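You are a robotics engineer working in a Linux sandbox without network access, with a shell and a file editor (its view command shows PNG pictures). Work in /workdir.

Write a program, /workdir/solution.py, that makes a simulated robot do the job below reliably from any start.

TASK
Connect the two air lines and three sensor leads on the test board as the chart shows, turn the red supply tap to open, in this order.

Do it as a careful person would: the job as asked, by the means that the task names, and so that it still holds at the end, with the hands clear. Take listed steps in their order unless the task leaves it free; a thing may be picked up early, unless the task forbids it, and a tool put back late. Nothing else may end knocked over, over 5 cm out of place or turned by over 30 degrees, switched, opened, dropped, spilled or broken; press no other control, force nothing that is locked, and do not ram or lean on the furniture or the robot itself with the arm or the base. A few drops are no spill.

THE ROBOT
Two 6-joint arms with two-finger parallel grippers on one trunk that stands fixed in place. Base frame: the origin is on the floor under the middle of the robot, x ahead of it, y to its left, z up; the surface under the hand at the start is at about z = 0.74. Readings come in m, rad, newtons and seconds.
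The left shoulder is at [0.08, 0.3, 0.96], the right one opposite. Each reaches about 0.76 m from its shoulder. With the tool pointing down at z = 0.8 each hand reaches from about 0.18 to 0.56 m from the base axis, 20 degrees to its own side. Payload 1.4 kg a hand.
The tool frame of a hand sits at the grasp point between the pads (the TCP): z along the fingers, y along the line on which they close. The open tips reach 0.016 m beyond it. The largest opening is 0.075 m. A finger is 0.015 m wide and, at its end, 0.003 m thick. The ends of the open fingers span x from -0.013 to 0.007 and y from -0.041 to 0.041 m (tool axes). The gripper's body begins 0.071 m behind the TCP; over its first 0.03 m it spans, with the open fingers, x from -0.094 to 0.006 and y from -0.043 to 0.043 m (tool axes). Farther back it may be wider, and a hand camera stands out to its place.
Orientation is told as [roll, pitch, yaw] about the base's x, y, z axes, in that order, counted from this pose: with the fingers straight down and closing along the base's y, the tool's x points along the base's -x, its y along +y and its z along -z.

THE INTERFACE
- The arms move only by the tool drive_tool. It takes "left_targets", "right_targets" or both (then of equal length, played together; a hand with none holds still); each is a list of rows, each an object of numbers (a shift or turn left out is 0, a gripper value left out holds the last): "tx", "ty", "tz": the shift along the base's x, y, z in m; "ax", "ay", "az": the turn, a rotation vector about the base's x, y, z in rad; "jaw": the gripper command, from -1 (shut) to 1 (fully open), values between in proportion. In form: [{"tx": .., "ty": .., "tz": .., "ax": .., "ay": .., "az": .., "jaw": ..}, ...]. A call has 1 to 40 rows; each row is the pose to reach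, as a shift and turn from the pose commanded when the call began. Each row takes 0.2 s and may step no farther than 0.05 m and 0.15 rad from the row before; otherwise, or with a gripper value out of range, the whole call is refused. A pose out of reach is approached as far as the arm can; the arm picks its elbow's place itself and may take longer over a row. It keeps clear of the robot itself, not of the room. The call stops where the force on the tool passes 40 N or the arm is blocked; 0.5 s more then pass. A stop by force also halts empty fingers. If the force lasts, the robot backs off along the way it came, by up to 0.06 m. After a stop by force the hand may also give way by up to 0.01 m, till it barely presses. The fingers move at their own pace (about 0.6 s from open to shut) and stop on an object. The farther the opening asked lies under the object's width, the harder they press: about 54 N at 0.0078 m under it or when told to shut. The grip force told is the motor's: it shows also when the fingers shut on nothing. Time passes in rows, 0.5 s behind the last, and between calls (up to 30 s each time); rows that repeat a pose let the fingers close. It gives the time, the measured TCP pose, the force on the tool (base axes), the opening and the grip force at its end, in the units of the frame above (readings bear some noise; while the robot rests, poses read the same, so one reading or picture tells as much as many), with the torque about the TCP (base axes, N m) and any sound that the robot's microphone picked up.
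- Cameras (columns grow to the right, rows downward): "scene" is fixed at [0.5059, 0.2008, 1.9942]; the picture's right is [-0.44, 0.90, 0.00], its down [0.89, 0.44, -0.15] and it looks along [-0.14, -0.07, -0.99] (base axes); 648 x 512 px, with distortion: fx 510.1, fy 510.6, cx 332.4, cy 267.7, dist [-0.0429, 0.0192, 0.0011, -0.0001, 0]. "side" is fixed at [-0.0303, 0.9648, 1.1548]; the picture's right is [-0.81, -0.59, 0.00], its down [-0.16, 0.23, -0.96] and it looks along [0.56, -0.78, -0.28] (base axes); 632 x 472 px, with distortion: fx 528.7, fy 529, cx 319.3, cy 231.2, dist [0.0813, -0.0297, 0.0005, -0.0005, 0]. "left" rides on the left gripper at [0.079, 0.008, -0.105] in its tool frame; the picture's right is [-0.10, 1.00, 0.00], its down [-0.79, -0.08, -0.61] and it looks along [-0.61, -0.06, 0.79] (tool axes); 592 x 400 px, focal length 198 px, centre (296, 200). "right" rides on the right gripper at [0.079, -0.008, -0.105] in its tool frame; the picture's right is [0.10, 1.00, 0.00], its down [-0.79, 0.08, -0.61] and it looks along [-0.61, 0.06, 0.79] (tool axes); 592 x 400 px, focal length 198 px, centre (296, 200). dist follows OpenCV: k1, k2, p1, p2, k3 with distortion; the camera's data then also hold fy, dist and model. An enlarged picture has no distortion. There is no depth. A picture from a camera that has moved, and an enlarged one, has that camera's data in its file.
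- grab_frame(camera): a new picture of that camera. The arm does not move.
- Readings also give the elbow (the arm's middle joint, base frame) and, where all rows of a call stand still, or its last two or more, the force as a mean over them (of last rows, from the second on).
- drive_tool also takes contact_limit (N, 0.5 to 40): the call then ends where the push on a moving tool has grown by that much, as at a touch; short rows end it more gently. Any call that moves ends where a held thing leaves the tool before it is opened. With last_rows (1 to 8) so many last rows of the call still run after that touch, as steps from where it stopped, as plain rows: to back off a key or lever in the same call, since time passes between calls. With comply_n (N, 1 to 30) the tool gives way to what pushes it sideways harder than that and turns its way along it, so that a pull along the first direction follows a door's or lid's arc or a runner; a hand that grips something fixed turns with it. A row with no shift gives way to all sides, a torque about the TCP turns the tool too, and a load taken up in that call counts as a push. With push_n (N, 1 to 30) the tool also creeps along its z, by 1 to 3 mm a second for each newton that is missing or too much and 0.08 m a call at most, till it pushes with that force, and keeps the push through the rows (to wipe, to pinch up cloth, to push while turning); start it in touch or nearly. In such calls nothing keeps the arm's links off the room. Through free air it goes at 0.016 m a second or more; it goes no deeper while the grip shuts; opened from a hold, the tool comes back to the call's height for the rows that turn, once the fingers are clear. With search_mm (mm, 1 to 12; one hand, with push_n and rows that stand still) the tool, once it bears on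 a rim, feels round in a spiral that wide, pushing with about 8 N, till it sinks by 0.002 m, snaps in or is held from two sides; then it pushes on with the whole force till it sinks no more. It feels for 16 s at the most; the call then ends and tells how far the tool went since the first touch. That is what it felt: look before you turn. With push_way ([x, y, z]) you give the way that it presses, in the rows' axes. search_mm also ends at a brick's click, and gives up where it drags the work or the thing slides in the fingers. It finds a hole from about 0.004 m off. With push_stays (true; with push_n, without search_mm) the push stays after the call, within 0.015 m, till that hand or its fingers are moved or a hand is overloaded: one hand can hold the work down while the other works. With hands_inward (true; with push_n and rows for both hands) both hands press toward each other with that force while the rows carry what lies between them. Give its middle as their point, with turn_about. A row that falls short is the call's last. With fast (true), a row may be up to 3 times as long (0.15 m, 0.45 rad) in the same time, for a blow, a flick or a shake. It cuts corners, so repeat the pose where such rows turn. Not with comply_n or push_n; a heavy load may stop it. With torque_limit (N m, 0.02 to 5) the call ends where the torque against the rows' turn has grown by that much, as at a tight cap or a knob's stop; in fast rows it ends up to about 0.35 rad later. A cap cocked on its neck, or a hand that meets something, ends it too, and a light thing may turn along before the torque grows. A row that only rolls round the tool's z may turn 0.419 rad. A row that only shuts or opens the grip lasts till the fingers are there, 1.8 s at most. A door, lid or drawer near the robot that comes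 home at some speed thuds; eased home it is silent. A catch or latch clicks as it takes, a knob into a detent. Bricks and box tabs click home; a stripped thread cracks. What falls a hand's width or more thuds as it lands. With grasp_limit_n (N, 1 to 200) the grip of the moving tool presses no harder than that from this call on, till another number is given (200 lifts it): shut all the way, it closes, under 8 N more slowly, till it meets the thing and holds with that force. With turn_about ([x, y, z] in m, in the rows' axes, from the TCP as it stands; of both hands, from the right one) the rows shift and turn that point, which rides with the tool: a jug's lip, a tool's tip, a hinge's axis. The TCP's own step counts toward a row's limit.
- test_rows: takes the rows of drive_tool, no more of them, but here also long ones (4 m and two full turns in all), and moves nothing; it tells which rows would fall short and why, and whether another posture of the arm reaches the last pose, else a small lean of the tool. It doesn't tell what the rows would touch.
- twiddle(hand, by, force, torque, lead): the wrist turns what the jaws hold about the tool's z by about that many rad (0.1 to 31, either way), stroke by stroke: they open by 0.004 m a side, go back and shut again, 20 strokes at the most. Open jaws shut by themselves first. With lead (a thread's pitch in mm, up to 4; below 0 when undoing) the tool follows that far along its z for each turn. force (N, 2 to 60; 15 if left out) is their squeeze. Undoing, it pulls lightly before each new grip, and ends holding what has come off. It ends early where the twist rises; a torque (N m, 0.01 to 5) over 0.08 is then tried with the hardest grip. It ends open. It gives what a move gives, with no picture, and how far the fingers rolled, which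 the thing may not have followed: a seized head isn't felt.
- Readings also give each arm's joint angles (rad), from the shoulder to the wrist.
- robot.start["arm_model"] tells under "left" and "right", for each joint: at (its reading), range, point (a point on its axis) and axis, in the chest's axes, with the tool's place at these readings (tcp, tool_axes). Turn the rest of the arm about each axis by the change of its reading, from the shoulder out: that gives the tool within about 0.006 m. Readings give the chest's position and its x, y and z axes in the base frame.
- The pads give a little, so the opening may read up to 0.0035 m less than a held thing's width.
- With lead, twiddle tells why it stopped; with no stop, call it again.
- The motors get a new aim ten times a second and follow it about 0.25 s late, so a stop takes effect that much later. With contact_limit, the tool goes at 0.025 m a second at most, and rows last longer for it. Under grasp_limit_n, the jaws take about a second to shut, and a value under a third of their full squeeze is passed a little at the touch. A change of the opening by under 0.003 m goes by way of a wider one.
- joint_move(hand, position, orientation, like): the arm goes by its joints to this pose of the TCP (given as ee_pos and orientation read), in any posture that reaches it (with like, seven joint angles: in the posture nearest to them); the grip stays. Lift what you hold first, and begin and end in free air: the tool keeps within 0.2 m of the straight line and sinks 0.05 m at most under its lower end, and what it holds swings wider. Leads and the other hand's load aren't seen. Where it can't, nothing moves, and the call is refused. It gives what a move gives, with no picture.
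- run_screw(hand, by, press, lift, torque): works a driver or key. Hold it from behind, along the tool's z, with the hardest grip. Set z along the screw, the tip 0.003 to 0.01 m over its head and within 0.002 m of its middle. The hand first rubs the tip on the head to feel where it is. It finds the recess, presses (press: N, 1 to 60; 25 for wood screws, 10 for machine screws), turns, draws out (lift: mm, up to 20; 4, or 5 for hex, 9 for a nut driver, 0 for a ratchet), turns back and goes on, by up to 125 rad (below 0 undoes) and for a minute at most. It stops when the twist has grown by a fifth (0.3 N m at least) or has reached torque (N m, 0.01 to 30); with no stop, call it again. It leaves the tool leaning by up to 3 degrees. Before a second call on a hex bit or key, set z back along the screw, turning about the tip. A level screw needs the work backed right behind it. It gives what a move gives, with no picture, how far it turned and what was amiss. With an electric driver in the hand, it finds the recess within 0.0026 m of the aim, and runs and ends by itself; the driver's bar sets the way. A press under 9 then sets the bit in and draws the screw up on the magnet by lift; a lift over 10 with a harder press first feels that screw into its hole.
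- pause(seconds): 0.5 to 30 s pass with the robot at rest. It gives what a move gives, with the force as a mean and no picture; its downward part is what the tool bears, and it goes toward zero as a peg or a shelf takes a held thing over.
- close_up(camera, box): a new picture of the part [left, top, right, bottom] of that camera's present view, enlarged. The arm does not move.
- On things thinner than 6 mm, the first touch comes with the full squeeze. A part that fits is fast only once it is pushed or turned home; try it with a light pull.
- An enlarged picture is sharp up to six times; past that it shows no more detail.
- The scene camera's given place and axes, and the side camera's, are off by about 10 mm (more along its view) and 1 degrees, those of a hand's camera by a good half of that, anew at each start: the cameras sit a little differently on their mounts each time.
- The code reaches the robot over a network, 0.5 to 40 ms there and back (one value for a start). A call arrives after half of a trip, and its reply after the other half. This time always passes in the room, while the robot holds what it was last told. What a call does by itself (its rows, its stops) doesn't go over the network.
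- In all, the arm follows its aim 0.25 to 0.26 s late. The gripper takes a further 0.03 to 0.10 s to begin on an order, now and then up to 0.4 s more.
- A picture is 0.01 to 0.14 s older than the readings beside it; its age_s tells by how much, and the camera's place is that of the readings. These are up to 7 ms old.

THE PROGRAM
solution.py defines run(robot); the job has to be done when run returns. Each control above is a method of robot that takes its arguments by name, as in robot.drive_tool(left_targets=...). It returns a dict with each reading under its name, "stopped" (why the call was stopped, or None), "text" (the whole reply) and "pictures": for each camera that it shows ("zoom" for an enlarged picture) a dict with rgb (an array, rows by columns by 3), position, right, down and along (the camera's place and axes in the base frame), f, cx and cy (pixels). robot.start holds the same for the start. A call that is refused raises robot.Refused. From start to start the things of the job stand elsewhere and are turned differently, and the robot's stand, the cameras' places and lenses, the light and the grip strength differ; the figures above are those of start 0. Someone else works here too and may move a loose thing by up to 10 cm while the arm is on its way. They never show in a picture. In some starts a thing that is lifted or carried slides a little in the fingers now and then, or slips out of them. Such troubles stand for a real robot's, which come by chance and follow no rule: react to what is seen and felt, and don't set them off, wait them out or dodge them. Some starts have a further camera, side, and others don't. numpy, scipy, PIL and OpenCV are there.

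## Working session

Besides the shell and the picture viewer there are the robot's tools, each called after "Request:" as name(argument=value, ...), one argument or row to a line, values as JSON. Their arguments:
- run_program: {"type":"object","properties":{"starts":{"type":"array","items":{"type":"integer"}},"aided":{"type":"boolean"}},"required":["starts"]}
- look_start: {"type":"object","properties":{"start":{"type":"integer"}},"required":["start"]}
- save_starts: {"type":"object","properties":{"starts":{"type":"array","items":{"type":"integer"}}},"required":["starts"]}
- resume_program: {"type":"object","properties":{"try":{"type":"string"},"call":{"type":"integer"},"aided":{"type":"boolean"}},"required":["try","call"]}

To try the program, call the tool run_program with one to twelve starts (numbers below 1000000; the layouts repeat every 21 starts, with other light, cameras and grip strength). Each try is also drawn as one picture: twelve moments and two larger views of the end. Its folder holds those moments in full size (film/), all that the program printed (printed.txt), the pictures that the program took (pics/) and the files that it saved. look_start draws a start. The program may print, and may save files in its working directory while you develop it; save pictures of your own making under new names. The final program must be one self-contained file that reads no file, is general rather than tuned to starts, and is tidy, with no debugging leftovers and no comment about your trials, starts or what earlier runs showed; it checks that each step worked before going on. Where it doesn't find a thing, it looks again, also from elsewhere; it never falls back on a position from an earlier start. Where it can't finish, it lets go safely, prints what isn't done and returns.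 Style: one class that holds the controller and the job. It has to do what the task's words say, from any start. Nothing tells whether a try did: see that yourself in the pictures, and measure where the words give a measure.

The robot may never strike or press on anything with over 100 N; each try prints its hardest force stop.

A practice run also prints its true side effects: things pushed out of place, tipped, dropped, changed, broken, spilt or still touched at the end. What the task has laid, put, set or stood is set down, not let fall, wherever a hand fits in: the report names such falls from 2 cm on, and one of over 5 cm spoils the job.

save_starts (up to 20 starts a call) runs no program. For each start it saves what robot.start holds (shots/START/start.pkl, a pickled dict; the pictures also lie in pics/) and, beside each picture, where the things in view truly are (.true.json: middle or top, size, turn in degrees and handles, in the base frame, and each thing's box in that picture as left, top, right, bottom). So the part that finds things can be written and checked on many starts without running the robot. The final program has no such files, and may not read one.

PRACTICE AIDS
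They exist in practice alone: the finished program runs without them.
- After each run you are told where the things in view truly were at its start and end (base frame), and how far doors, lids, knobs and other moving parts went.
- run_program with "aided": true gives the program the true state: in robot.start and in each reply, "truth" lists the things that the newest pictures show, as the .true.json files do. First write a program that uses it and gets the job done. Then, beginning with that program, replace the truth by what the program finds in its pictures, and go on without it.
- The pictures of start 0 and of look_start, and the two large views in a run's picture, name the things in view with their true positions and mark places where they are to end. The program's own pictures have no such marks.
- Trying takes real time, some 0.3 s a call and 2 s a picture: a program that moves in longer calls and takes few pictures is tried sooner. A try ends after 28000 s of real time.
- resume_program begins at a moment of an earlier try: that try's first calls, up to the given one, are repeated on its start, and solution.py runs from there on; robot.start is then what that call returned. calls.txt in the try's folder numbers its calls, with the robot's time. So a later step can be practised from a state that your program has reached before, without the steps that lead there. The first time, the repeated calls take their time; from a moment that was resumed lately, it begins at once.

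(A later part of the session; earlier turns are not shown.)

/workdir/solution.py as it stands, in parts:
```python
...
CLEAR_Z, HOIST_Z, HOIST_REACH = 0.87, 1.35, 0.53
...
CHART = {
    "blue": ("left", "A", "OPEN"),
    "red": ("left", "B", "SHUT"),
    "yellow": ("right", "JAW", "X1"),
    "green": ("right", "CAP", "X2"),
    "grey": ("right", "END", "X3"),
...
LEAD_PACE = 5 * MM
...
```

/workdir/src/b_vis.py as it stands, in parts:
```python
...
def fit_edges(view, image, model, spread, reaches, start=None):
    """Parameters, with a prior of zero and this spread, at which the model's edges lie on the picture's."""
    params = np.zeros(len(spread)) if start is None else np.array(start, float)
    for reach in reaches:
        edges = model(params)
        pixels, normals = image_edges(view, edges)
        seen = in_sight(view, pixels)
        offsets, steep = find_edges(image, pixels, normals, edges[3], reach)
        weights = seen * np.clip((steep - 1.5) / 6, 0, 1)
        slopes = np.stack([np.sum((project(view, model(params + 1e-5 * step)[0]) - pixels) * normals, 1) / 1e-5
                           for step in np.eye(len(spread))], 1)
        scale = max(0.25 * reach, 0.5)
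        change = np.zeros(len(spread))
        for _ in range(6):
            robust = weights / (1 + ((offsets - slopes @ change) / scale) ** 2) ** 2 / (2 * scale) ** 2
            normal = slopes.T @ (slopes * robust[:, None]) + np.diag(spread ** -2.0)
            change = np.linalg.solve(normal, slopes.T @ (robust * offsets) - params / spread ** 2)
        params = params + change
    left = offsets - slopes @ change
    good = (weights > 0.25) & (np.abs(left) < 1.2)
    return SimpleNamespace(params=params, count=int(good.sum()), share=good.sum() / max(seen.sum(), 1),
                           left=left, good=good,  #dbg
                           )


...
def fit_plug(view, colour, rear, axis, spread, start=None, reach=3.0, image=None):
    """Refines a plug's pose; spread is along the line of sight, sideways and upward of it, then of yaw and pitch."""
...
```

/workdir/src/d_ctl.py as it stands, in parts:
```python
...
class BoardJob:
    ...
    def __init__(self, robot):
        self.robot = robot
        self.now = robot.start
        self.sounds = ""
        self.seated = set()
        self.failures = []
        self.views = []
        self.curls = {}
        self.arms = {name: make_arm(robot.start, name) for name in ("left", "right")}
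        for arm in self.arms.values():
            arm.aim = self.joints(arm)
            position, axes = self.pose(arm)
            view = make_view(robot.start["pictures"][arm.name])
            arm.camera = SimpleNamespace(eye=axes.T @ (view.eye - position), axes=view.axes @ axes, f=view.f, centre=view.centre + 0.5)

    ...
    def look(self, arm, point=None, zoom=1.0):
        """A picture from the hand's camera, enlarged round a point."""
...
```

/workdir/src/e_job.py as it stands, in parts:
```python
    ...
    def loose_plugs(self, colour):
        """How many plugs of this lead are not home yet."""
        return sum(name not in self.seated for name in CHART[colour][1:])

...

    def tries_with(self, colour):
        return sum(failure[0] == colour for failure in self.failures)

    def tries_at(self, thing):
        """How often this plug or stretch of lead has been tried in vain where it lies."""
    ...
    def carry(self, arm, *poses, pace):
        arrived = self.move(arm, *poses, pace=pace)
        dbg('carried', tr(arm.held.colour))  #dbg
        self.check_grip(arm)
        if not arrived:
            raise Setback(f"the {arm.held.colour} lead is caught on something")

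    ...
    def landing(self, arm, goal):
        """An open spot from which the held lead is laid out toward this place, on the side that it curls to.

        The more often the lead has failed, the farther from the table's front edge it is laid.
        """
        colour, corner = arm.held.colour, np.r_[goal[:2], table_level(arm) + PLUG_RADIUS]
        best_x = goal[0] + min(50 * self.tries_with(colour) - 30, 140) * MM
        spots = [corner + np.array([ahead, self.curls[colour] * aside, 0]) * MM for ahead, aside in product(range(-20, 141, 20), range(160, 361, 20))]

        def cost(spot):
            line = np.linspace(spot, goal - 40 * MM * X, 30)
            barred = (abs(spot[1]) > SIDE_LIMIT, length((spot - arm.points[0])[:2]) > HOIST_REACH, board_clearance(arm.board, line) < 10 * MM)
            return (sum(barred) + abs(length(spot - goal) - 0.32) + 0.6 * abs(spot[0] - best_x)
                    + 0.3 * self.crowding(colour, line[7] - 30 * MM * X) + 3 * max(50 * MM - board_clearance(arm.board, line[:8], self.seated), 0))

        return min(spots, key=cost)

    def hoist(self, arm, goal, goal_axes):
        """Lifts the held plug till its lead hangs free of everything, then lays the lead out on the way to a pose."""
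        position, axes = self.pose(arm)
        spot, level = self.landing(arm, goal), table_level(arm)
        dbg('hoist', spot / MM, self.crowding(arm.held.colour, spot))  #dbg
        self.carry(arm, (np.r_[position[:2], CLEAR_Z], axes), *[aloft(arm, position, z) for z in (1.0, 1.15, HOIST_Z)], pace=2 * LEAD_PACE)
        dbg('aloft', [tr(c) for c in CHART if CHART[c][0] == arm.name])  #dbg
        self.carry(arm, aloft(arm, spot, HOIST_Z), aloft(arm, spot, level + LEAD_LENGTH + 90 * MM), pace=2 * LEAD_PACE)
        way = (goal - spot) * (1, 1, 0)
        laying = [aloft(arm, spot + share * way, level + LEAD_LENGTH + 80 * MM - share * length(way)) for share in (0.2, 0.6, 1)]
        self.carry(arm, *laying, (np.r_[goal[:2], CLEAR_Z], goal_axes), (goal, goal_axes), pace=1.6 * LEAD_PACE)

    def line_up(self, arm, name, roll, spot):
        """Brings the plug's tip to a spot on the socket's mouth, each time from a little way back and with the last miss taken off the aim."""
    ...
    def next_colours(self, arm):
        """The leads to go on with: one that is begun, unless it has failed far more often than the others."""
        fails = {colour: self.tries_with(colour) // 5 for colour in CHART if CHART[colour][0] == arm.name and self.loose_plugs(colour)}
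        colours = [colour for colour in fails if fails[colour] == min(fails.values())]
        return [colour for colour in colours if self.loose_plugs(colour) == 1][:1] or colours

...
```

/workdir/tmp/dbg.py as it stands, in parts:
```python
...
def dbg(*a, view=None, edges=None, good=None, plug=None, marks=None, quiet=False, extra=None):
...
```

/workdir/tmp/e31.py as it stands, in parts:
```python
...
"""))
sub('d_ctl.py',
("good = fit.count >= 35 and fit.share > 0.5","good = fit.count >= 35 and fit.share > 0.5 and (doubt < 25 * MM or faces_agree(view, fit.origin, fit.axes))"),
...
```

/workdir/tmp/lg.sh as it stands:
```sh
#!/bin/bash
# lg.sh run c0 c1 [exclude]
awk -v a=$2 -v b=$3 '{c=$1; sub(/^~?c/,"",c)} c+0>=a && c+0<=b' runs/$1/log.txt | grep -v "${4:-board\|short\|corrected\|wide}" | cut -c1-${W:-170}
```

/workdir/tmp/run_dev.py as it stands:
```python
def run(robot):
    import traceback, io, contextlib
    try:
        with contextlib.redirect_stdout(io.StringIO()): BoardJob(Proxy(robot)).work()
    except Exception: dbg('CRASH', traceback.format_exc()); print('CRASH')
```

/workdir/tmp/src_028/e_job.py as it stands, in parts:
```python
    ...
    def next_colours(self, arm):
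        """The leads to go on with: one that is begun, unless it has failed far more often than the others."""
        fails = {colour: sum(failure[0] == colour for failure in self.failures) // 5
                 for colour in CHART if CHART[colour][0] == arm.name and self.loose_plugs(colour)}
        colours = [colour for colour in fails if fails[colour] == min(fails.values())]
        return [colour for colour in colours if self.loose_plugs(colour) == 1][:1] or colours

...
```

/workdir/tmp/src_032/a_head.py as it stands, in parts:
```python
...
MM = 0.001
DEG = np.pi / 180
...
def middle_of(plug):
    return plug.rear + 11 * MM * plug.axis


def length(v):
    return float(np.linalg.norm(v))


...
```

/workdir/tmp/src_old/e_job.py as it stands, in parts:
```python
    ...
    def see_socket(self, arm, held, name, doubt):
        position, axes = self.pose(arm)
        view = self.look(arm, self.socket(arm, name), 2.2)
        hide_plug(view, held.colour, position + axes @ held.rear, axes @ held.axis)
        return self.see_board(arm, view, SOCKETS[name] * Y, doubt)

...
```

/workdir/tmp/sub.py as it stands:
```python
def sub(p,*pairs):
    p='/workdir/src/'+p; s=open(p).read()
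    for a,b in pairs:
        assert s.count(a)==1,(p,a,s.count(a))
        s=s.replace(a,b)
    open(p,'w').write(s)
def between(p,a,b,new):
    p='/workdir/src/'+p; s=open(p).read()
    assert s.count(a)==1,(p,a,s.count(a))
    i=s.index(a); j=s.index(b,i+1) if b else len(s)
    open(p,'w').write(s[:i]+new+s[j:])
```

View /workdir/tmp/o.png

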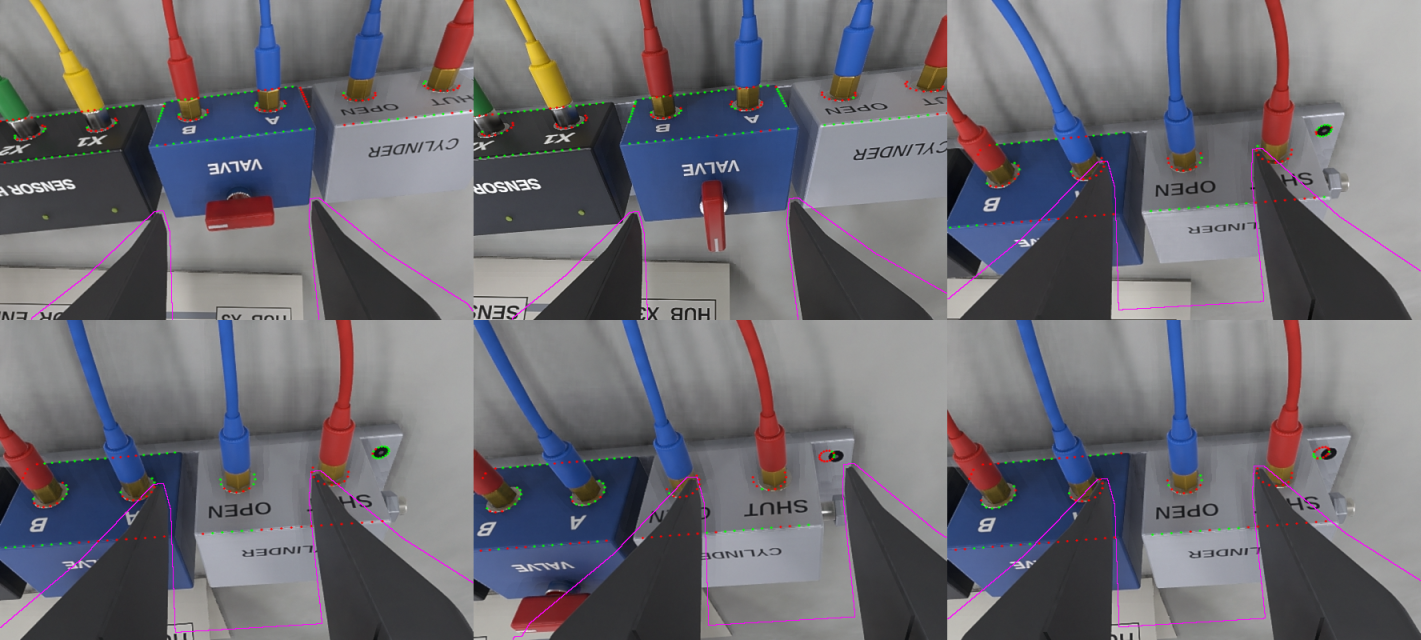

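```bash
cd /workdir && cat > tmp/e32.py <<'E'
exec(open('tmp/sub.py').read())
between('e_job.py',"""            with suppress(Setback):
                view = self.see_socket(arm, name)""","    def next_colours(",'''            with suppress(Setback):
                self.see_socket(arm, name)
            seat = self.seat(arm, name)
            view = self.look(arm, middle_of(seat), 3.0)
            fit = fit_plug(view, seat.colour, seat.rear, seat.axis, (6 * MM, 6 * MM, 6 * MM, 6 * DEG, 6 * DEG))
            off = (fit.rear - seat.rear) @ arm.board[1]
            dbg('home', name, off / MM, fit.score, fit.share, view=view, plug=fit)  #dbg
            if fit.share > 0.4 and off[0] > -8 * MM and length(off[1:]) < 6 * MM:
                return True
        return False

''')
E
python3 tmp/e32.py; W=150 tmp/lg.sh 032_start6 95 350 'short\|wide\|board\|tip\|corrected\|SOUND\|TEXT\|held' | cut -c1-140 | head -70
```

```text
c95 t156<34> found blue [602 383 746] 18.4 1  
c95 t156<35> found blue [615 333 746] 20.5 1  
c95 t156 plans 2 [0.00] ((blue 384 [0.14 0.19] (8.8 [24.0 -8.0 0.0])) (blue 523 [0.29 0.39] None)) truth (((605 380 748 18) (618 331 748 21)
c97 t160<36> sight [598 383 746] 19.7 3.72 1 clutter [0.04 0.00]
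c97 t160 ===== blue OPEN [598 383 746] 19.7 [0.04 0.00] inward hoist 
~c99 t162<37> sight [597 385 747] 20.1 4.58 1 clutter [0.17 0.01]
c101 t164<38> grip miss [2.4 -2.1 3.3] 5.7 0.998 746 [-1.0 0.7 1.8]
c103 t166<39> grip miss [1.5 -1.8 1.6] 5.42 0.96 746 [3.1 0.7 5.7]
~c104 t168 hold 13.6
c104 t168 hoist [409 -66 746] 0
c106 t182 carried ((598 373 1349 -2) (575 374 933 144))
c106 t182 aloft (((598 373 1349 -2) (575 374 933 144)) ((436 301 782 0) (436 139 782 0)))
c108 t196 carried ((410 -84 1251 -29) (333 -46 845 114))
c111 t214 carried ((391 245 793 0) (236 222 502 225))
c125 t226 snap 20 ((436 249 782 1) (262 209 534 257))
c133 t235<47> found blue [427 253 779] 0.418 0.977  not loose
c138 t241<50> found blue [427 254 779] 0.921 1  not loose
c139 t241<51> found blue [427 254 779] 1.02 1  not loose
c148 t252<55> found blue [427 253 780] 0.252 0.893  not loose
c149 t252<56> found blue [427 253 779] 0.462 0.891  not loose
c154 t257 plans 7 [0.00] () truth (((436 249 782 0) (262 209 534 257)))
c154 t257 ===== UNPLUG OPEN [28.0 0.0 0.0] ((436 249 782 0) (262 209 534 257))
~c161 t266 hold 13.6
~c162 t268 pulled 23.5 [2.1 1.4 0.8] snap ((436 249 781 0) (262 209 534 257))
c163 t270 pulled 37.5 [38.2 -0.9 0.5] snappop ((398 252 780 1) (237 209 503 240))
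c163 t270 hoist [407 575 745] 0
c165 t284 carried ((410 250 1351 -11) (347 241 940 133))
c165 t284 aloft (((410 250 1351 -11) (347 241 940 133)) ((436 301 782 0) (436 139 782 0)))
c167 t294 carried ((412 582 1262 12) (345 560 854 156))
c170 t313 carried ((383 255 798 0) (261 262 749 -31))
c181 t323 snap 20 ((436 249 781 -1) (263 248 748 -80))
c188 t332<67> found blue [427 255 778] -0.733 0.977  not loose
c189 t332<68> found blue [430 255 777] -1.33 0.587  not loose
c195 t339<71> found blue [269 272 746] -78.7 0.682  
c195 t339 plans 3 [0.00] ((blue 248 [0.29 0.59] (0 [28.0 0.0 0.0]))) truth (((436 249 782 -1) (263 248 748 -80)))
c197 t344<72> sight [270 269 743] -79.5 1.84 0.8 clutter [0.00 0.00]
c197 t344 ===== blue A [270 269 743] -79.5 [0.00 0.00]  drag 
c199 t346<73> lost ((436 249 782 -1) (263 248 748 -80))
c199 t346 SETBACK the blue plug is not where it was
c205 t355<75> found blue [427 256 778] -0.536 0.977  not loose
c206 t355<76> found blue [427 256 778] -0.387 0.977  not loose
c212 t361<79> found blue [427 255 779] -0.215 1  not loose
c219 t370<83> found blue [269 271 744] -79.4 0.898  
c219 t370 plans 6 [0.00] ((blue 169 [0.00 0.00] (0 [28.0 0.0 0.0]))) truth (((436 249 782 -1) (263 248 748 -80)))
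c221 t376<84> sight [270 269 743] -79.8 2.1 0.8 clutter [0.00 0.00]
c221 t376 ===== blue A [270 269 743] -79.8 [0.00 0.00]  drag 
c223 t379<85> lost ((436 249 782 -1) (263 248 748 -80))
c223 t379 SETBACK the blue plug is not where it was
c229 t388<87> found blue [430 256 778] -0.937 0.541  not loose
c230 t388<88> found blue [430 256 778] -0.801 0.761  not loose
c236 t395<91> found blue [270 272 746] -78.6 0.923  
c236 t395 plans 3 [0.00] ((blue 224 [0.29 0.05] (0 [28.0 0.0 0.0]))) truth (((436 249 782 -1) (263 248 748 -80)))
c236 t395 ===== UNPLUG OPEN [28.0 0.0 0.0] ((436 249 782 -1) (263 248 748 -80))
~c243 t403 hold 13.4
~c244 t405 pulled 23.5 [2.9 1.6 -0.8] snap ((435 249 782 0) (263 249 748 -80))
c245 t407 pulled 37.5 [37.9 -2.2 -0.7] snappop ((399 253 781 1) (305 146 749 -47))
c245 t407 hoist [408 -65 745] 0
c247 t421 carried ((411 253 1352 -12) (354 257 940 130))
c247 t421 aloft (((411 253 1352 -12) (354 257 940 130)) ((436 301 782 0) (436 139 782 0)))
c249 t431 carried ((405 -82 1256 -31) (327 -57 852 113))
c252 t449 carried ((383 255 801 1) (230 231 498 212))
c267 t463 pressed 20 [8.5 -0.1 2.2] [-0.10 -0.30 -0.30] ((431 249 783 1) (257 215 530 251))
c268 t465 snap 27 ((436 249 783 1) (258 215 533 252))
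c275 t474<103> found blue [430 254 779] -0.0949 0.639  not loose
c276 t474<104> found blue [427 254 778] 0.694 0.977  not loose
c282 t481<107> found blue [427 255 779] 0.983 1  not loose
c283 t481<108> found blue [448 255 748] 1.42 0.506  not loose
c292 t491<112> found blue [427 254 780] 0.119 0.872  not loose
c293 t491<113> found blue [427 254 780] 0.511 0.902  not loose
c294 t491<114> found blue [427 253 779] 0.53 0.893  not loose
```

```bash
cd /workdir && W=150 tmp/lg.sh 032_start6 295 350 'short\|wide\|board\|tip\|corrected\|SOUND\|TEXT\|held\|not loose' | cut -c1-140; python3 tmp/mp.py tmp/o.png 4 0.6 runs/032_start6/d07[123]*.jpg runs/032_start6/d08[45]*.jpg runs/032_start6/d070*.jpg  runs/032_start6/d069*.jpg; sed -n '/^def find_plugs/,/^def trace_lead/p;/^def plug_spots/,/^def fit_held/p' src/b_vis.py
```

```text
c299 t496 plans 7 [0.00] () truth (((436 249 782 0) (260 215 533 254)))
c299 t496 ===== UNPLUG OPEN [28.0 0.0 0.0] ((436 249 782 0) (260 215 533 254))
~c306 t507 hold 13.2
~c307 t509 pulled 23.5 [3.1 1.4 -0.0] snap ((435 249 781 0) (260 215 533 254))
c308 t511 pulled 37.5 [36.9 -0.8 0.1] snappop ((399 252 780 1) (250 213 506 241))
c308 t511 hoist [527 535 745] 0
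c310 t525 carried ((411 251 1352 -13) (358 240 941 132))
c310 t525 aloft (((411 251 1352 -13) (358 240 941 132)) ((436 301 782 0) (436 139 782 0)))
c312 t535 carried ((535 543 1254 5) (460 514 849 148))
c315 t553 carried ((384 254 800 0) (301 286 758 213))
c332 t569 snap 20 ((436 249 782 0) (288 185 749 -78))
c346 t585<132> found blue [295 209 744] -78.8 1  
c346 t585 plans 3 [0.00] ((blue 122 [0.00 0.00] (0 [28.0 0.0 0.0]))) truth (((436 249 782 0) (288 185 749 -78)))
c348 t591<133> sight [296 205 744] -79.1 4.45 1 clutter [0.00 0.00]
c348 t591 ===== blue A [296 205 744] -79.1 [0.00 0.00]  drag 
~c350 t593<134> sight [296 207 744] -78.7 5.65 0.9 clutter [0.00 0.00]
def plug_spots(view, colour, level):
    """Rough poses of plugs that lie at about this height, the likeliest first."""
    height = view.eye[2] - level
    per_mm = view.f * MM * -view.axes[2, 2] / height
    stride = max(int(2 * per_mm), 1)
    dense = cv2.blur(colour_mask(view, colour), (2 * int(5 * per_mm) + 1,) * 2)
    pixels = np.argwhere(dense[::stride, ::stride] > 0.3)[:, ::-1] * stride
    offsets = on_level(view, pixels, level) - view.eye
    offsets = offsets[np.linalg.norm(offsets, axis=1) < 0.55]
    if len(offsets) == 0:
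        return []
    offsets = np.vstack([offsets[::len(offsets) // 900 + 1] * scale for scale in (0.86, 1.0, 1.12)])
    axes = np.tile([heading(angle) for angle in np.arange(24) * 15 * DEG], (len(offsets), 1))
    offsets = np.repeat(offsets, 24, 0)
    rears, sights = view.eye + offsets - 11 * MM * axes, unit(offsets)
    scores = np.concatenate([plug_likeness(view, colour, rears[k:k + 20000], axes[k:k + 20000]) for k in range(0, len(axes), 20000)])
    scores *= 1 - 0.3 * np.abs(offsets[:, 2] / height + 1)
    spots = []
    while scores.max() > 0.3 and len(spots) < 14:
        best = np.argmax(scores)
        spots.append((rears[best], axes[best]))
        scores[(np.linalg.norm(np.cross(sights, offsets[best]), axis=1) < 7 * MM) & (axes @ axes[best] > 0.6)] = 0
    return spots


def fit_held(view, colour, rear, axis):
def find_plugs(view, colour, floor, known=None):
    """All plugs of this colour that lie on the table or at the height of a known one, the clearest first."""
    guesses = plug_spots(view, colour, known.rear[2]) + [(known.rear, known.axis)] if known else plug_spots(view, colour, floor)
    kept = []
    for plug in sorted((refine_plug(view, colour, *guess, floor, 10 * MM) for guess in guesses), key=lambda fit: -fit.score):
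        if plug.score > 0.5 and all(off_sight(view, middle_of(plug), middle_of(other)) > 11 * MM for other in kept):
            kept.append(plug)
    return kept


def clutter(view, thing, radius, opening):
    """The share of the table that leads cover where the fingers come down, left and right of a round thing."""
    side = unit(np.cross(Z, thing.axis))
    spots = np.array([[middle_of(thing) + along * thing.axis + sign * aside * side + (2.5 * MM - radius) * Z
                       for along in np.arange(-10, 11, 2.5) * MM for aside in np.linspace(radius + 3 * MM, opening / 2 + 4 * MM, 5)]
                      for sign in (1, -1)])
    return sample(np.maximum(colour_mask(view, thing.colour), other_leads(view, thing.colour)), project(view, spots)).mean(1)


# ------------------------------------------------------------------------------------- leads

def trace_lead(view, colour, start, angle, levels):
```

View /workdir/tmp/o.png

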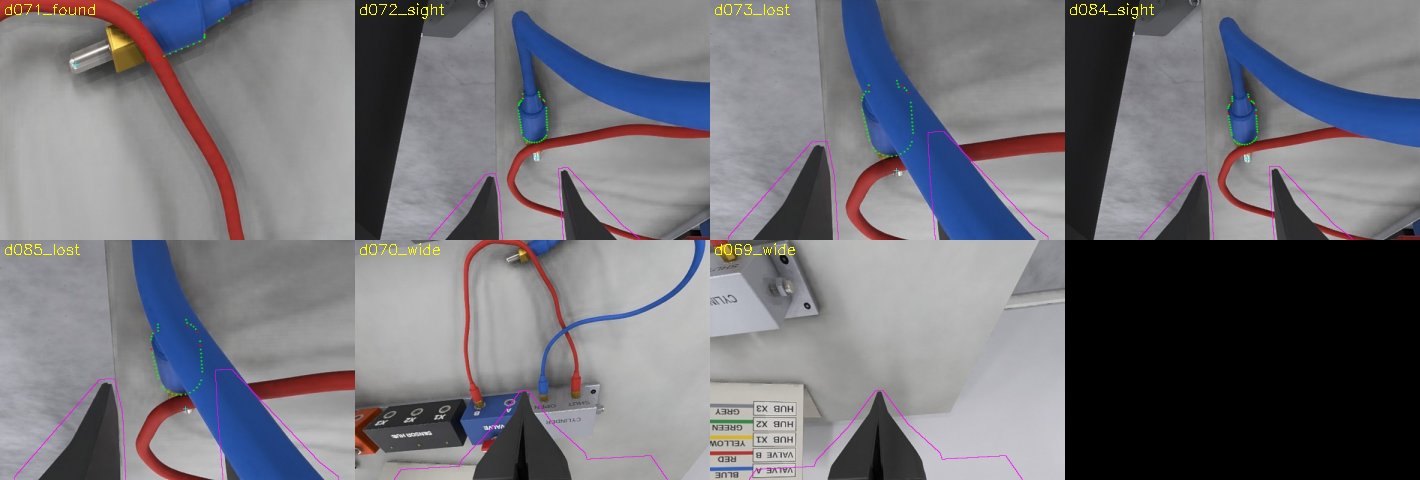

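```bash
cd /workdir && cat > tmp/e33.py <<'E'
exec(open('tmp/sub.py').read())
sub('e_job.py',
("The more often the lead has failed, the farther from the table's front edge it is laid.","Each time that a lead is laid out anew, it is kept farther from the table's front edge."),
("min(50 * self.tries_with(colour) - 30, 140) * MM","min(20 + 80 * self.hoists[colour], 140) * MM"),
("""    def tries_with(self, colour):
        return sum(failure[0] == colour for failure in self.failures)

""",""),
("""        fails = {colour: self.tries_with(colour) // 5 for colour in CHART if CHART[colour][0] == arm.name and self.loose_plugs(colour)}""",
"""        fails = {colour: sum(failure[0] == colour for failure in self.failures) // 5
                 for colour in CHART if CHART[colour][0] == arm.name and self.loose_plugs(colour)}"""),
("""        self.carry(arm, *laying, (np.r_[goal[:2], CLEAR_Z], goal_axes), (goal, goal_axes), pace=1.6 * LEAD_PACE)
""","""        self.carry(arm, *laying, (np.r_[goal[:2], CLEAR_Z], goal_axes), (goal, goal_axes), pace=1.6 * LEAD_PACE)
        self.hoists[arm.held.colour] += 1
"""))
sub('d_ctl.py',("        self.curls = {}\n","        self.curls = {}\n        self.hoists = dict.fromkeys(CHART, 0)\n"))
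sub('b_vis.py',("""    left = offsets - slopes @ change
    good = (weights > 0.25) & (np.abs(left) < 1.2)
    return SimpleNamespace(params=params, count=int(good.sum()), share=good.sum() / max(seen.sum(), 1),
                           left=left, good=good,  #dbg
                           )
""","""    good = (weights > 0.25) & (np.abs(offsets - slopes @ change) < 1.2)
    return SimpleNamespace(params=params, count=int(good.sum()), share=good.sum() / max(seen.sum(), 1), good=good)  #dbg
    return SimpleNamespace(params=params, count=int(good.sum()), share=good.sum() / max(seen.sum(), 1))
"""))
E
python3 tmp/e33.py; ./build.sh final; python3 - <<'E'
import ast,re
s=open('/workdir/solution.py').read(); t=ast.parse(s)
names=[n.name for n in ast.walk(t) if isinstance(n,(ast.FunctionDef,ast.ClassDef))]
for n in t.body:
    if isinstance(n,ast.Assign):
        names+=[x.id for tt in n.targets for x in ast.walk(tt) if isinstance(x,ast.Name)]
    if isinstance(n,(ast.Import,ast.ImportFrom)): names+=[a.asname or a.name for a in n.names]
print('unused:',[n for n in names if len(re.findall(r'\b'+n+r'\b',s))<2])
for f in ast.walk(t):
    if isinstance(f,ast.FunctionDef):
        st={x.id for x in ast.walk(f) if isinstance(x,ast.Name) and isinstance(x.ctx,ast.Store)}|{a.arg for a in f.args.args}
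        ld={x.id for x in ast.walk(f) if isinstance(x,ast.Name) and isinstance(x.ctx,ast.Load)}
        if st-ld-{'_','self'}: print(f.name,st-ld-{'_','self'})
attrs={x.attr for x in ast.walk(t) if isinstance(x,ast.Attribute) and isinstance(x.ctx,ast.Store)}|{k.arg for c in ast.walk(t) if isinstance(c,ast.Call) and getattr(c.func,'id','')=='SimpleNamespace' for k in c.keywords if k.arg}
used={x.attr for x in ast.walk(t) if isinstance(x,ast.Attribute) and isinstance(x.ctx,ast.Load)}
print('attrs',attrs-used)
print([ (i+1,len(l)) for i,l in enumerate(s.split('\n')) if len(l)>140])
E
sed -n '/^def fill_hull/,/^def colour_mask/p;/^def image_edges/,/^def fit_edges/p;/^def trace_lead/,$p' src/b_vis.py
```

```text
1658 solution.py
unused: ['run', '__init__']
attrs set()
[(561, 142), (723, 142), (1153, 142), (1154, 146), (1234, 143), (1361, 150), (1365, 142), (1367, 147), (1383, 143)]
def fill_hull(view, mask, points):
    hull = cv2.convexHull(np.clip(project(view, points), -5000, 5000).astype(np.int32))
    cv2.fillConvexPoly(mask, hull, 255)


def finger_hulls(width):
    """Corner sets of both fingers in the tool frame at this opening."""
    return [(np.vstack([part, part * [1, 0, 1]]) + width / 2 * Y) * [1, side, 1] for side in (1, -1) for part in FINGER]


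def hide_hand(view, position, axes, width):
    """Marks the pixels that the hand itself covers."""
    body = np.array([[x, y, z] for x in (-94, 10) for y in (-62, 62) for z in (-56, -110)]) * MM
    for hull in finger_hulls(width) + [body]:
        fill_hull(view, view.hidden, position + hull @ axes.T)
    size = 2 * int(view.f / 150) + 1
    view.hidden = cv2.dilate(view.hidden, np.ones((size, size), np.uint8))


def hide_plug(view, plug):
    """Marks the pixels that a plug covers."""
    shape, rear, axis = plug_shape(plug.colour), plug.rear, plug.axis
    side = unit(np.cross(Z, axis))
    ring = np.array([np.cos(a) * side + np.sin(a) * np.cross(axis, side) for a in np.arange(12) * 30 * DEG])
    for first, last, radius in ((0, shape.collar, 9 * MM), (shape.collar, shape.tip, 5 * MM), (-50 * MM, 0, 6 * MM)):
        fill_hull(view, view.hidden, np.vstack([rear + s * axis + radius * ring for s in (first, last)]))


def colour_mask(view, colour):
def image_edges(view, edges):
    """Pixels of model edges (points, tangents, points on their strong side, colour mixes) and their normals."""
    points, tangents, inner, _ = edges
    pixels = project(view, points)
    along = unit(project(view, points + tangents * 0.1 * MM) - pixels)
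    normals = np.stack([-along[:, 1], along[:, 0]], 1)
    normals *= np.sign(np.sum(normals * (project(view, inner) - pixels), 1, keepdims=True) + 1e-9)
    return pixels, normals


def find_edges(image, pixels, normals, mixes, reach):
    """Distance along each normal to the steepest rise of that edge's colour mix, and how steep it is."""
    steps = np.arange(-reach - 3, reach + 3.01, 0.5)
    across = np.stack([-normals[:, 1], normals[:, 0]], 1)
    grid = (pixels[:, None, None] + normals[:, None, None] * steps[:, None, None]
            + across[:, None, None] * np.array([-1.2, 0, 1.2])[:, None])
    profile = np.einsum("nstc,nc->ns", sample(image, grid), mixes) / 3
    slope = ndimage.gaussian_filter1d(profile, 1.8, axis=1, order=1)[:, 5:-5] * 2
    steps = steps[5:-5]
    best = np.argmax((slope * np.exp(-0.5 * (steps / (1.2 * reach)) ** 2))[:, 1:-1], 1) + 1
    before, peak, after = (slope[np.arange(len(best)), best + k] for k in (-1, 0, 1))
    fine = np.clip(0.25 * (before - after) / np.minimum(before - 2 * peak + after, -1e-6), -0.5, 0.5)
    return steps[best] + fine, peak * (peak >= np.maximum(before, after))


def fit_edges(view, image, model, spread, reaches, start=None):
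def trace_lead(view, colour, start, angle, levels):
    """Points, a step apart and at these heights, that follow a lead from near a start for as far as it shows."""
    own = cv2.GaussianBlur(colour_mask(view, colour), (0, 0), 1.2 * MM * view.f / depth_of(view, start))
    worth = np.maximum(2.2 * own - 1, 0.9 * other_leads(view, colour) - 1)
    asides, angles = (grid.ravel() for grid in np.meshgrid(np.arange(-8, 9, 2) * MM, angle + np.arange(-2, 3) * 10 * DEG))
    paths = (start + np.outer(asides, heading(angle + 90 * DEG)))[:, None]
    scores, best, best_score = -np.abs(asides) / (8 * MM), paths[0], 0
    for level in levels:
        parents, bends = (grid.ravel() for grid in np.meshgrid(np.arange(len(paths)), np.arange(-2, 3)))
        angles = angles[parents] + bends * 10 * DEG
        ends = paths[parents, -1] + LEAD_STEP * np.stack([np.cos(angles), np.sin(angles), 0 * angles], 1)
        ends[:, 2] = level
        pixels = project(view, ends)
        scores = scores[parents] - 0.07 * bends ** 2 + np.where(in_sight(view, pixels), sample(worth, pixels), -0.4).ravel()
        order = np.argsort(-scores)
        cells = np.round(np.c_[ends[order, :2] / (1.5 * MM), angles[order] / (10 * DEG)])
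        kept = order[np.sort(np.unique(cells, axis=0, return_index=True)[1])[:300]]
        paths, angles, scores = np.concatenate([paths[parents[kept]], ends[kept, None]], 1), angles[kept], scores[kept]
        if scores[0] > best_score:
            best, best_score = paths[0], scores[0]
        elif scores[0] < best_score - 7:
            break
    return best


def centre_lead(view, part):
    """Moves a short stretch onto the lead that shows next to it; its score tells how well it then lies on it."""
    shifts, angles = (grid.ravel() for grid in np.meshgrid(np.arange(-12, 13) * MM, bearing(part.axis) + np.arange(-6, 7) * 5 * DEG))
    axes = np.array([heading(angle) for angle in angles])
    middles = middle_of(part) + np.outer(shifts, unit(np.cross(Z, part.axis)))
    own = cv2.GaussianBlur(colour_mask(view, part.colour), (0, 0), 1.2 * MM * view.f / depth_of(view, part.rear))
    scores = sample(own, project(view, middles[:, None] + axes[:, None] * np.arange(-12, 13, 3)[:, None] * MM)).mean(1)
    best = np.argmax(scores - 0.01 * np.abs(shifts) / MM)
    part.rear, part.axis, part.score = middles[best] - 11 * MM * axes[best], axes[best], scores[best]


def covered(view, board, colour, other):
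    """The area over which another lead breaks the line of this one beside the board, and so lies on top of it."""
    per_mm = view.f * MM / (view.eye[2] - TABLE_Z)
    own = (colour_mask(view, colour) > 0.4).astype(np.uint8)
    joined = cv2.morphologyEx(own, cv2.MORPH_CLOSE, cv2.getStructuringElement(cv2.MORPH_ELLIPSE, (2 * int(12 * per_mm) + 1,) * 2))
    pixels = np.argwhere((joined > own) & (colour_mask(view, other) > 0.6))[:, ::-1]
    places = (on_level(view, pixels, TABLE_Z) - board[0]) @ board[1]
    beside = (places[:, 0] < -20 * MM) | (places[:, 1] > BOARD_ENDS["left"] + 30 * MM) | (places[:, 1] < BOARD_ENDS["right"] - 30 * MM)
    return np.sum(beside & (np.linalg.norm(on_level(view, pixels, TABLE_Z) - view.eye, axis=1) < 0.38)) / per_mm ** 2


# --------------------------------------------------------------------------------------- tap

def tap_edges(view, middle, axes, outline):
    """Points on the outline of the tap's rounded bar; an edge of the outline is (its axis, a corner)."""
    rows = []
    for along, corner in outline:
        for share in np.linspace(-0.85, 0.85, 9 if along == 1 else 4):
            core = middle + axes @ (np.where(np.arange(3) == along, share, corner) * (TAP_HALF_SIZE - TAP_ROUNDING))
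            outward = unit(np.cross(axes[:, along], core - view.eye))
            outward *= np.sign(outward @ (core - middle))
            rows.append((core + TAP_ROUNDING * outward, axes[:, along], core, unit(np.array(OPPONENT["red"], float))))
    return tuple(np.array(column) for column in zip(*rows))


def fit_tap(view, middle, angle):
    """Middle and angle of the tap's red bar, from a guess of them."""
    red = [point for point in solid_patches(view, "red", middle[2]) if length(point - middle) < 35 * MM]
    middle, axes = red[0] if red else middle, turn(angle * Z)
    corners = [(along, np.insert(signs, along, 0)) for along in range(3) for signs in ((1, 1), (1, -1), (-1, 1), (-1, -1))]
    spread = np.array([10 * MM, 10 * MM, 8 * MM, 2 * DEG, 2 * DEG, 20 * DEG])
    per_mm = view.f / depth_of(view, middle) * MM
    for image, reach in ((silhouette(view, "red"), 8), (silhouette(view, "red"), 3), (view.rgb, 1.2)):
        eye = (view.eye - middle) @ axes
        outline = [(along, corner) for along, corner in corners if np.sum(corner * eye > TAP_HALF_SIZE - TAP_ROUNDING) == 1]
        fit = fit_edges(view, image, lambda params: tap_edges(view, middle + params[:3], turn(params[3:]) @ axes, outline),
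                        spread, [max(2.0, mm * per_mm) for mm in np.geomspace(reach, 0.7, 6)])
        middle, axes = middle + fit.params[:3], turn(fit.params[3:]) @ axes
    fit.middle, fit.angle = middle, bearing(axes[:, 0])
    fit.edges = tap_edges(view, middle, axes, outline); fit.axes = axes  #dbg
    return fit


def find_fingertips(view, expected):
    """Pixels of the dark fingertips, each the highest point of its finger near where it is expected."""
    per_mm = view.f / 135
    bright = cv2.GaussianBlur(view.rgb, (0, 0), 0.7).max(-1)
    tips = []
    for column, row in np.round(expected).astype(int):
        wide, high = int(18 * per_mm), int(16 * per_mm)
        left, top = max(column - wide, 0), max(row - high, 0)
        window = bright[top:row + high + int(8 * per_mm), left:column + wide]
        dark, pale = np.percentile(window, 3), np.median(window[:high])
        if pale < 1.6 * dark + 10:
            return None
        labels, _ = ndimage.label(window < dark + 0.45 * (pale - dark))
        finger = labels == np.argmax(np.bincount(labels[-1], minlength=2)[1:]) + 1
        rows, columns = np.nonzero(finger)
        if len(rows) == 0:
            return None
        end = rows <= rows.min() + 1.2 * per_mm
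        if rows.min() == 0 or np.ptp(columns[end]) > 5 * per_mm:
            return None
        tips.append([left + columns[end].mean(), top + rows.min() - 0.5])
    return np.array(tips)
```

```bash
cd /workdir && ls && cat build.sh && wc -l src/*.py && awk 'length > 140 {print FILENAME": "FNR": "length}' src/*.py
```

```text
__pycache__
build.sh
pics
runs
shots
solution.py
src
start0
tmp
#!/bin/bash
# build.sh final | build.sh dev [extra.py]
cd /workdir
if [ "$1" = final ]; then cat src/[a-z]_*.py | grep -v '#dbg$' > solution.py
else cat src/[a-z]_*.py tmp/dbg.py ${2:-tmp/run_dev.py} > solution.py; fi
python3 -m py_compile solution.py && wc -l solution.py
  140 src/a_head.py
  554 src/b_vis.py
  199 src/c_kin.py
  206 src/d_ctl.py
  596 src/e_job.py
    4 src/f_run.py
 1699 total
src/b_vis.py: 423: 142
src/c_kin.py: 32: 142
src/c_kin.py: 39: 215
src/d_ctl.py: 76: 229
src/d_ctl.py: 165: 262
src/e_job.py: 37: 234
src/e_job.py: 63: 142
src/e_job.py: 64: 146
src/e_job.py: 65: 187
src/e_job.py: 83: 163
src/e_job.py: 115: 165
src/e_job.py: 149: 143
src/e_job.py: 166: 178
src/e_job.py: 178: 153
src/e_job.py: 214: 270
src/e_job.py: 286: 150
src/e_job.py: 290: 142
src/e_job.py: 292: 147
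src/e_job.py: 310: 143
src/e_job.py: 351: 146
src/e_job.py: 370: 146
src/e_job.py: 501: 209
src/e_job.py: 530: 186
src/e_job.py: 562: 167
```

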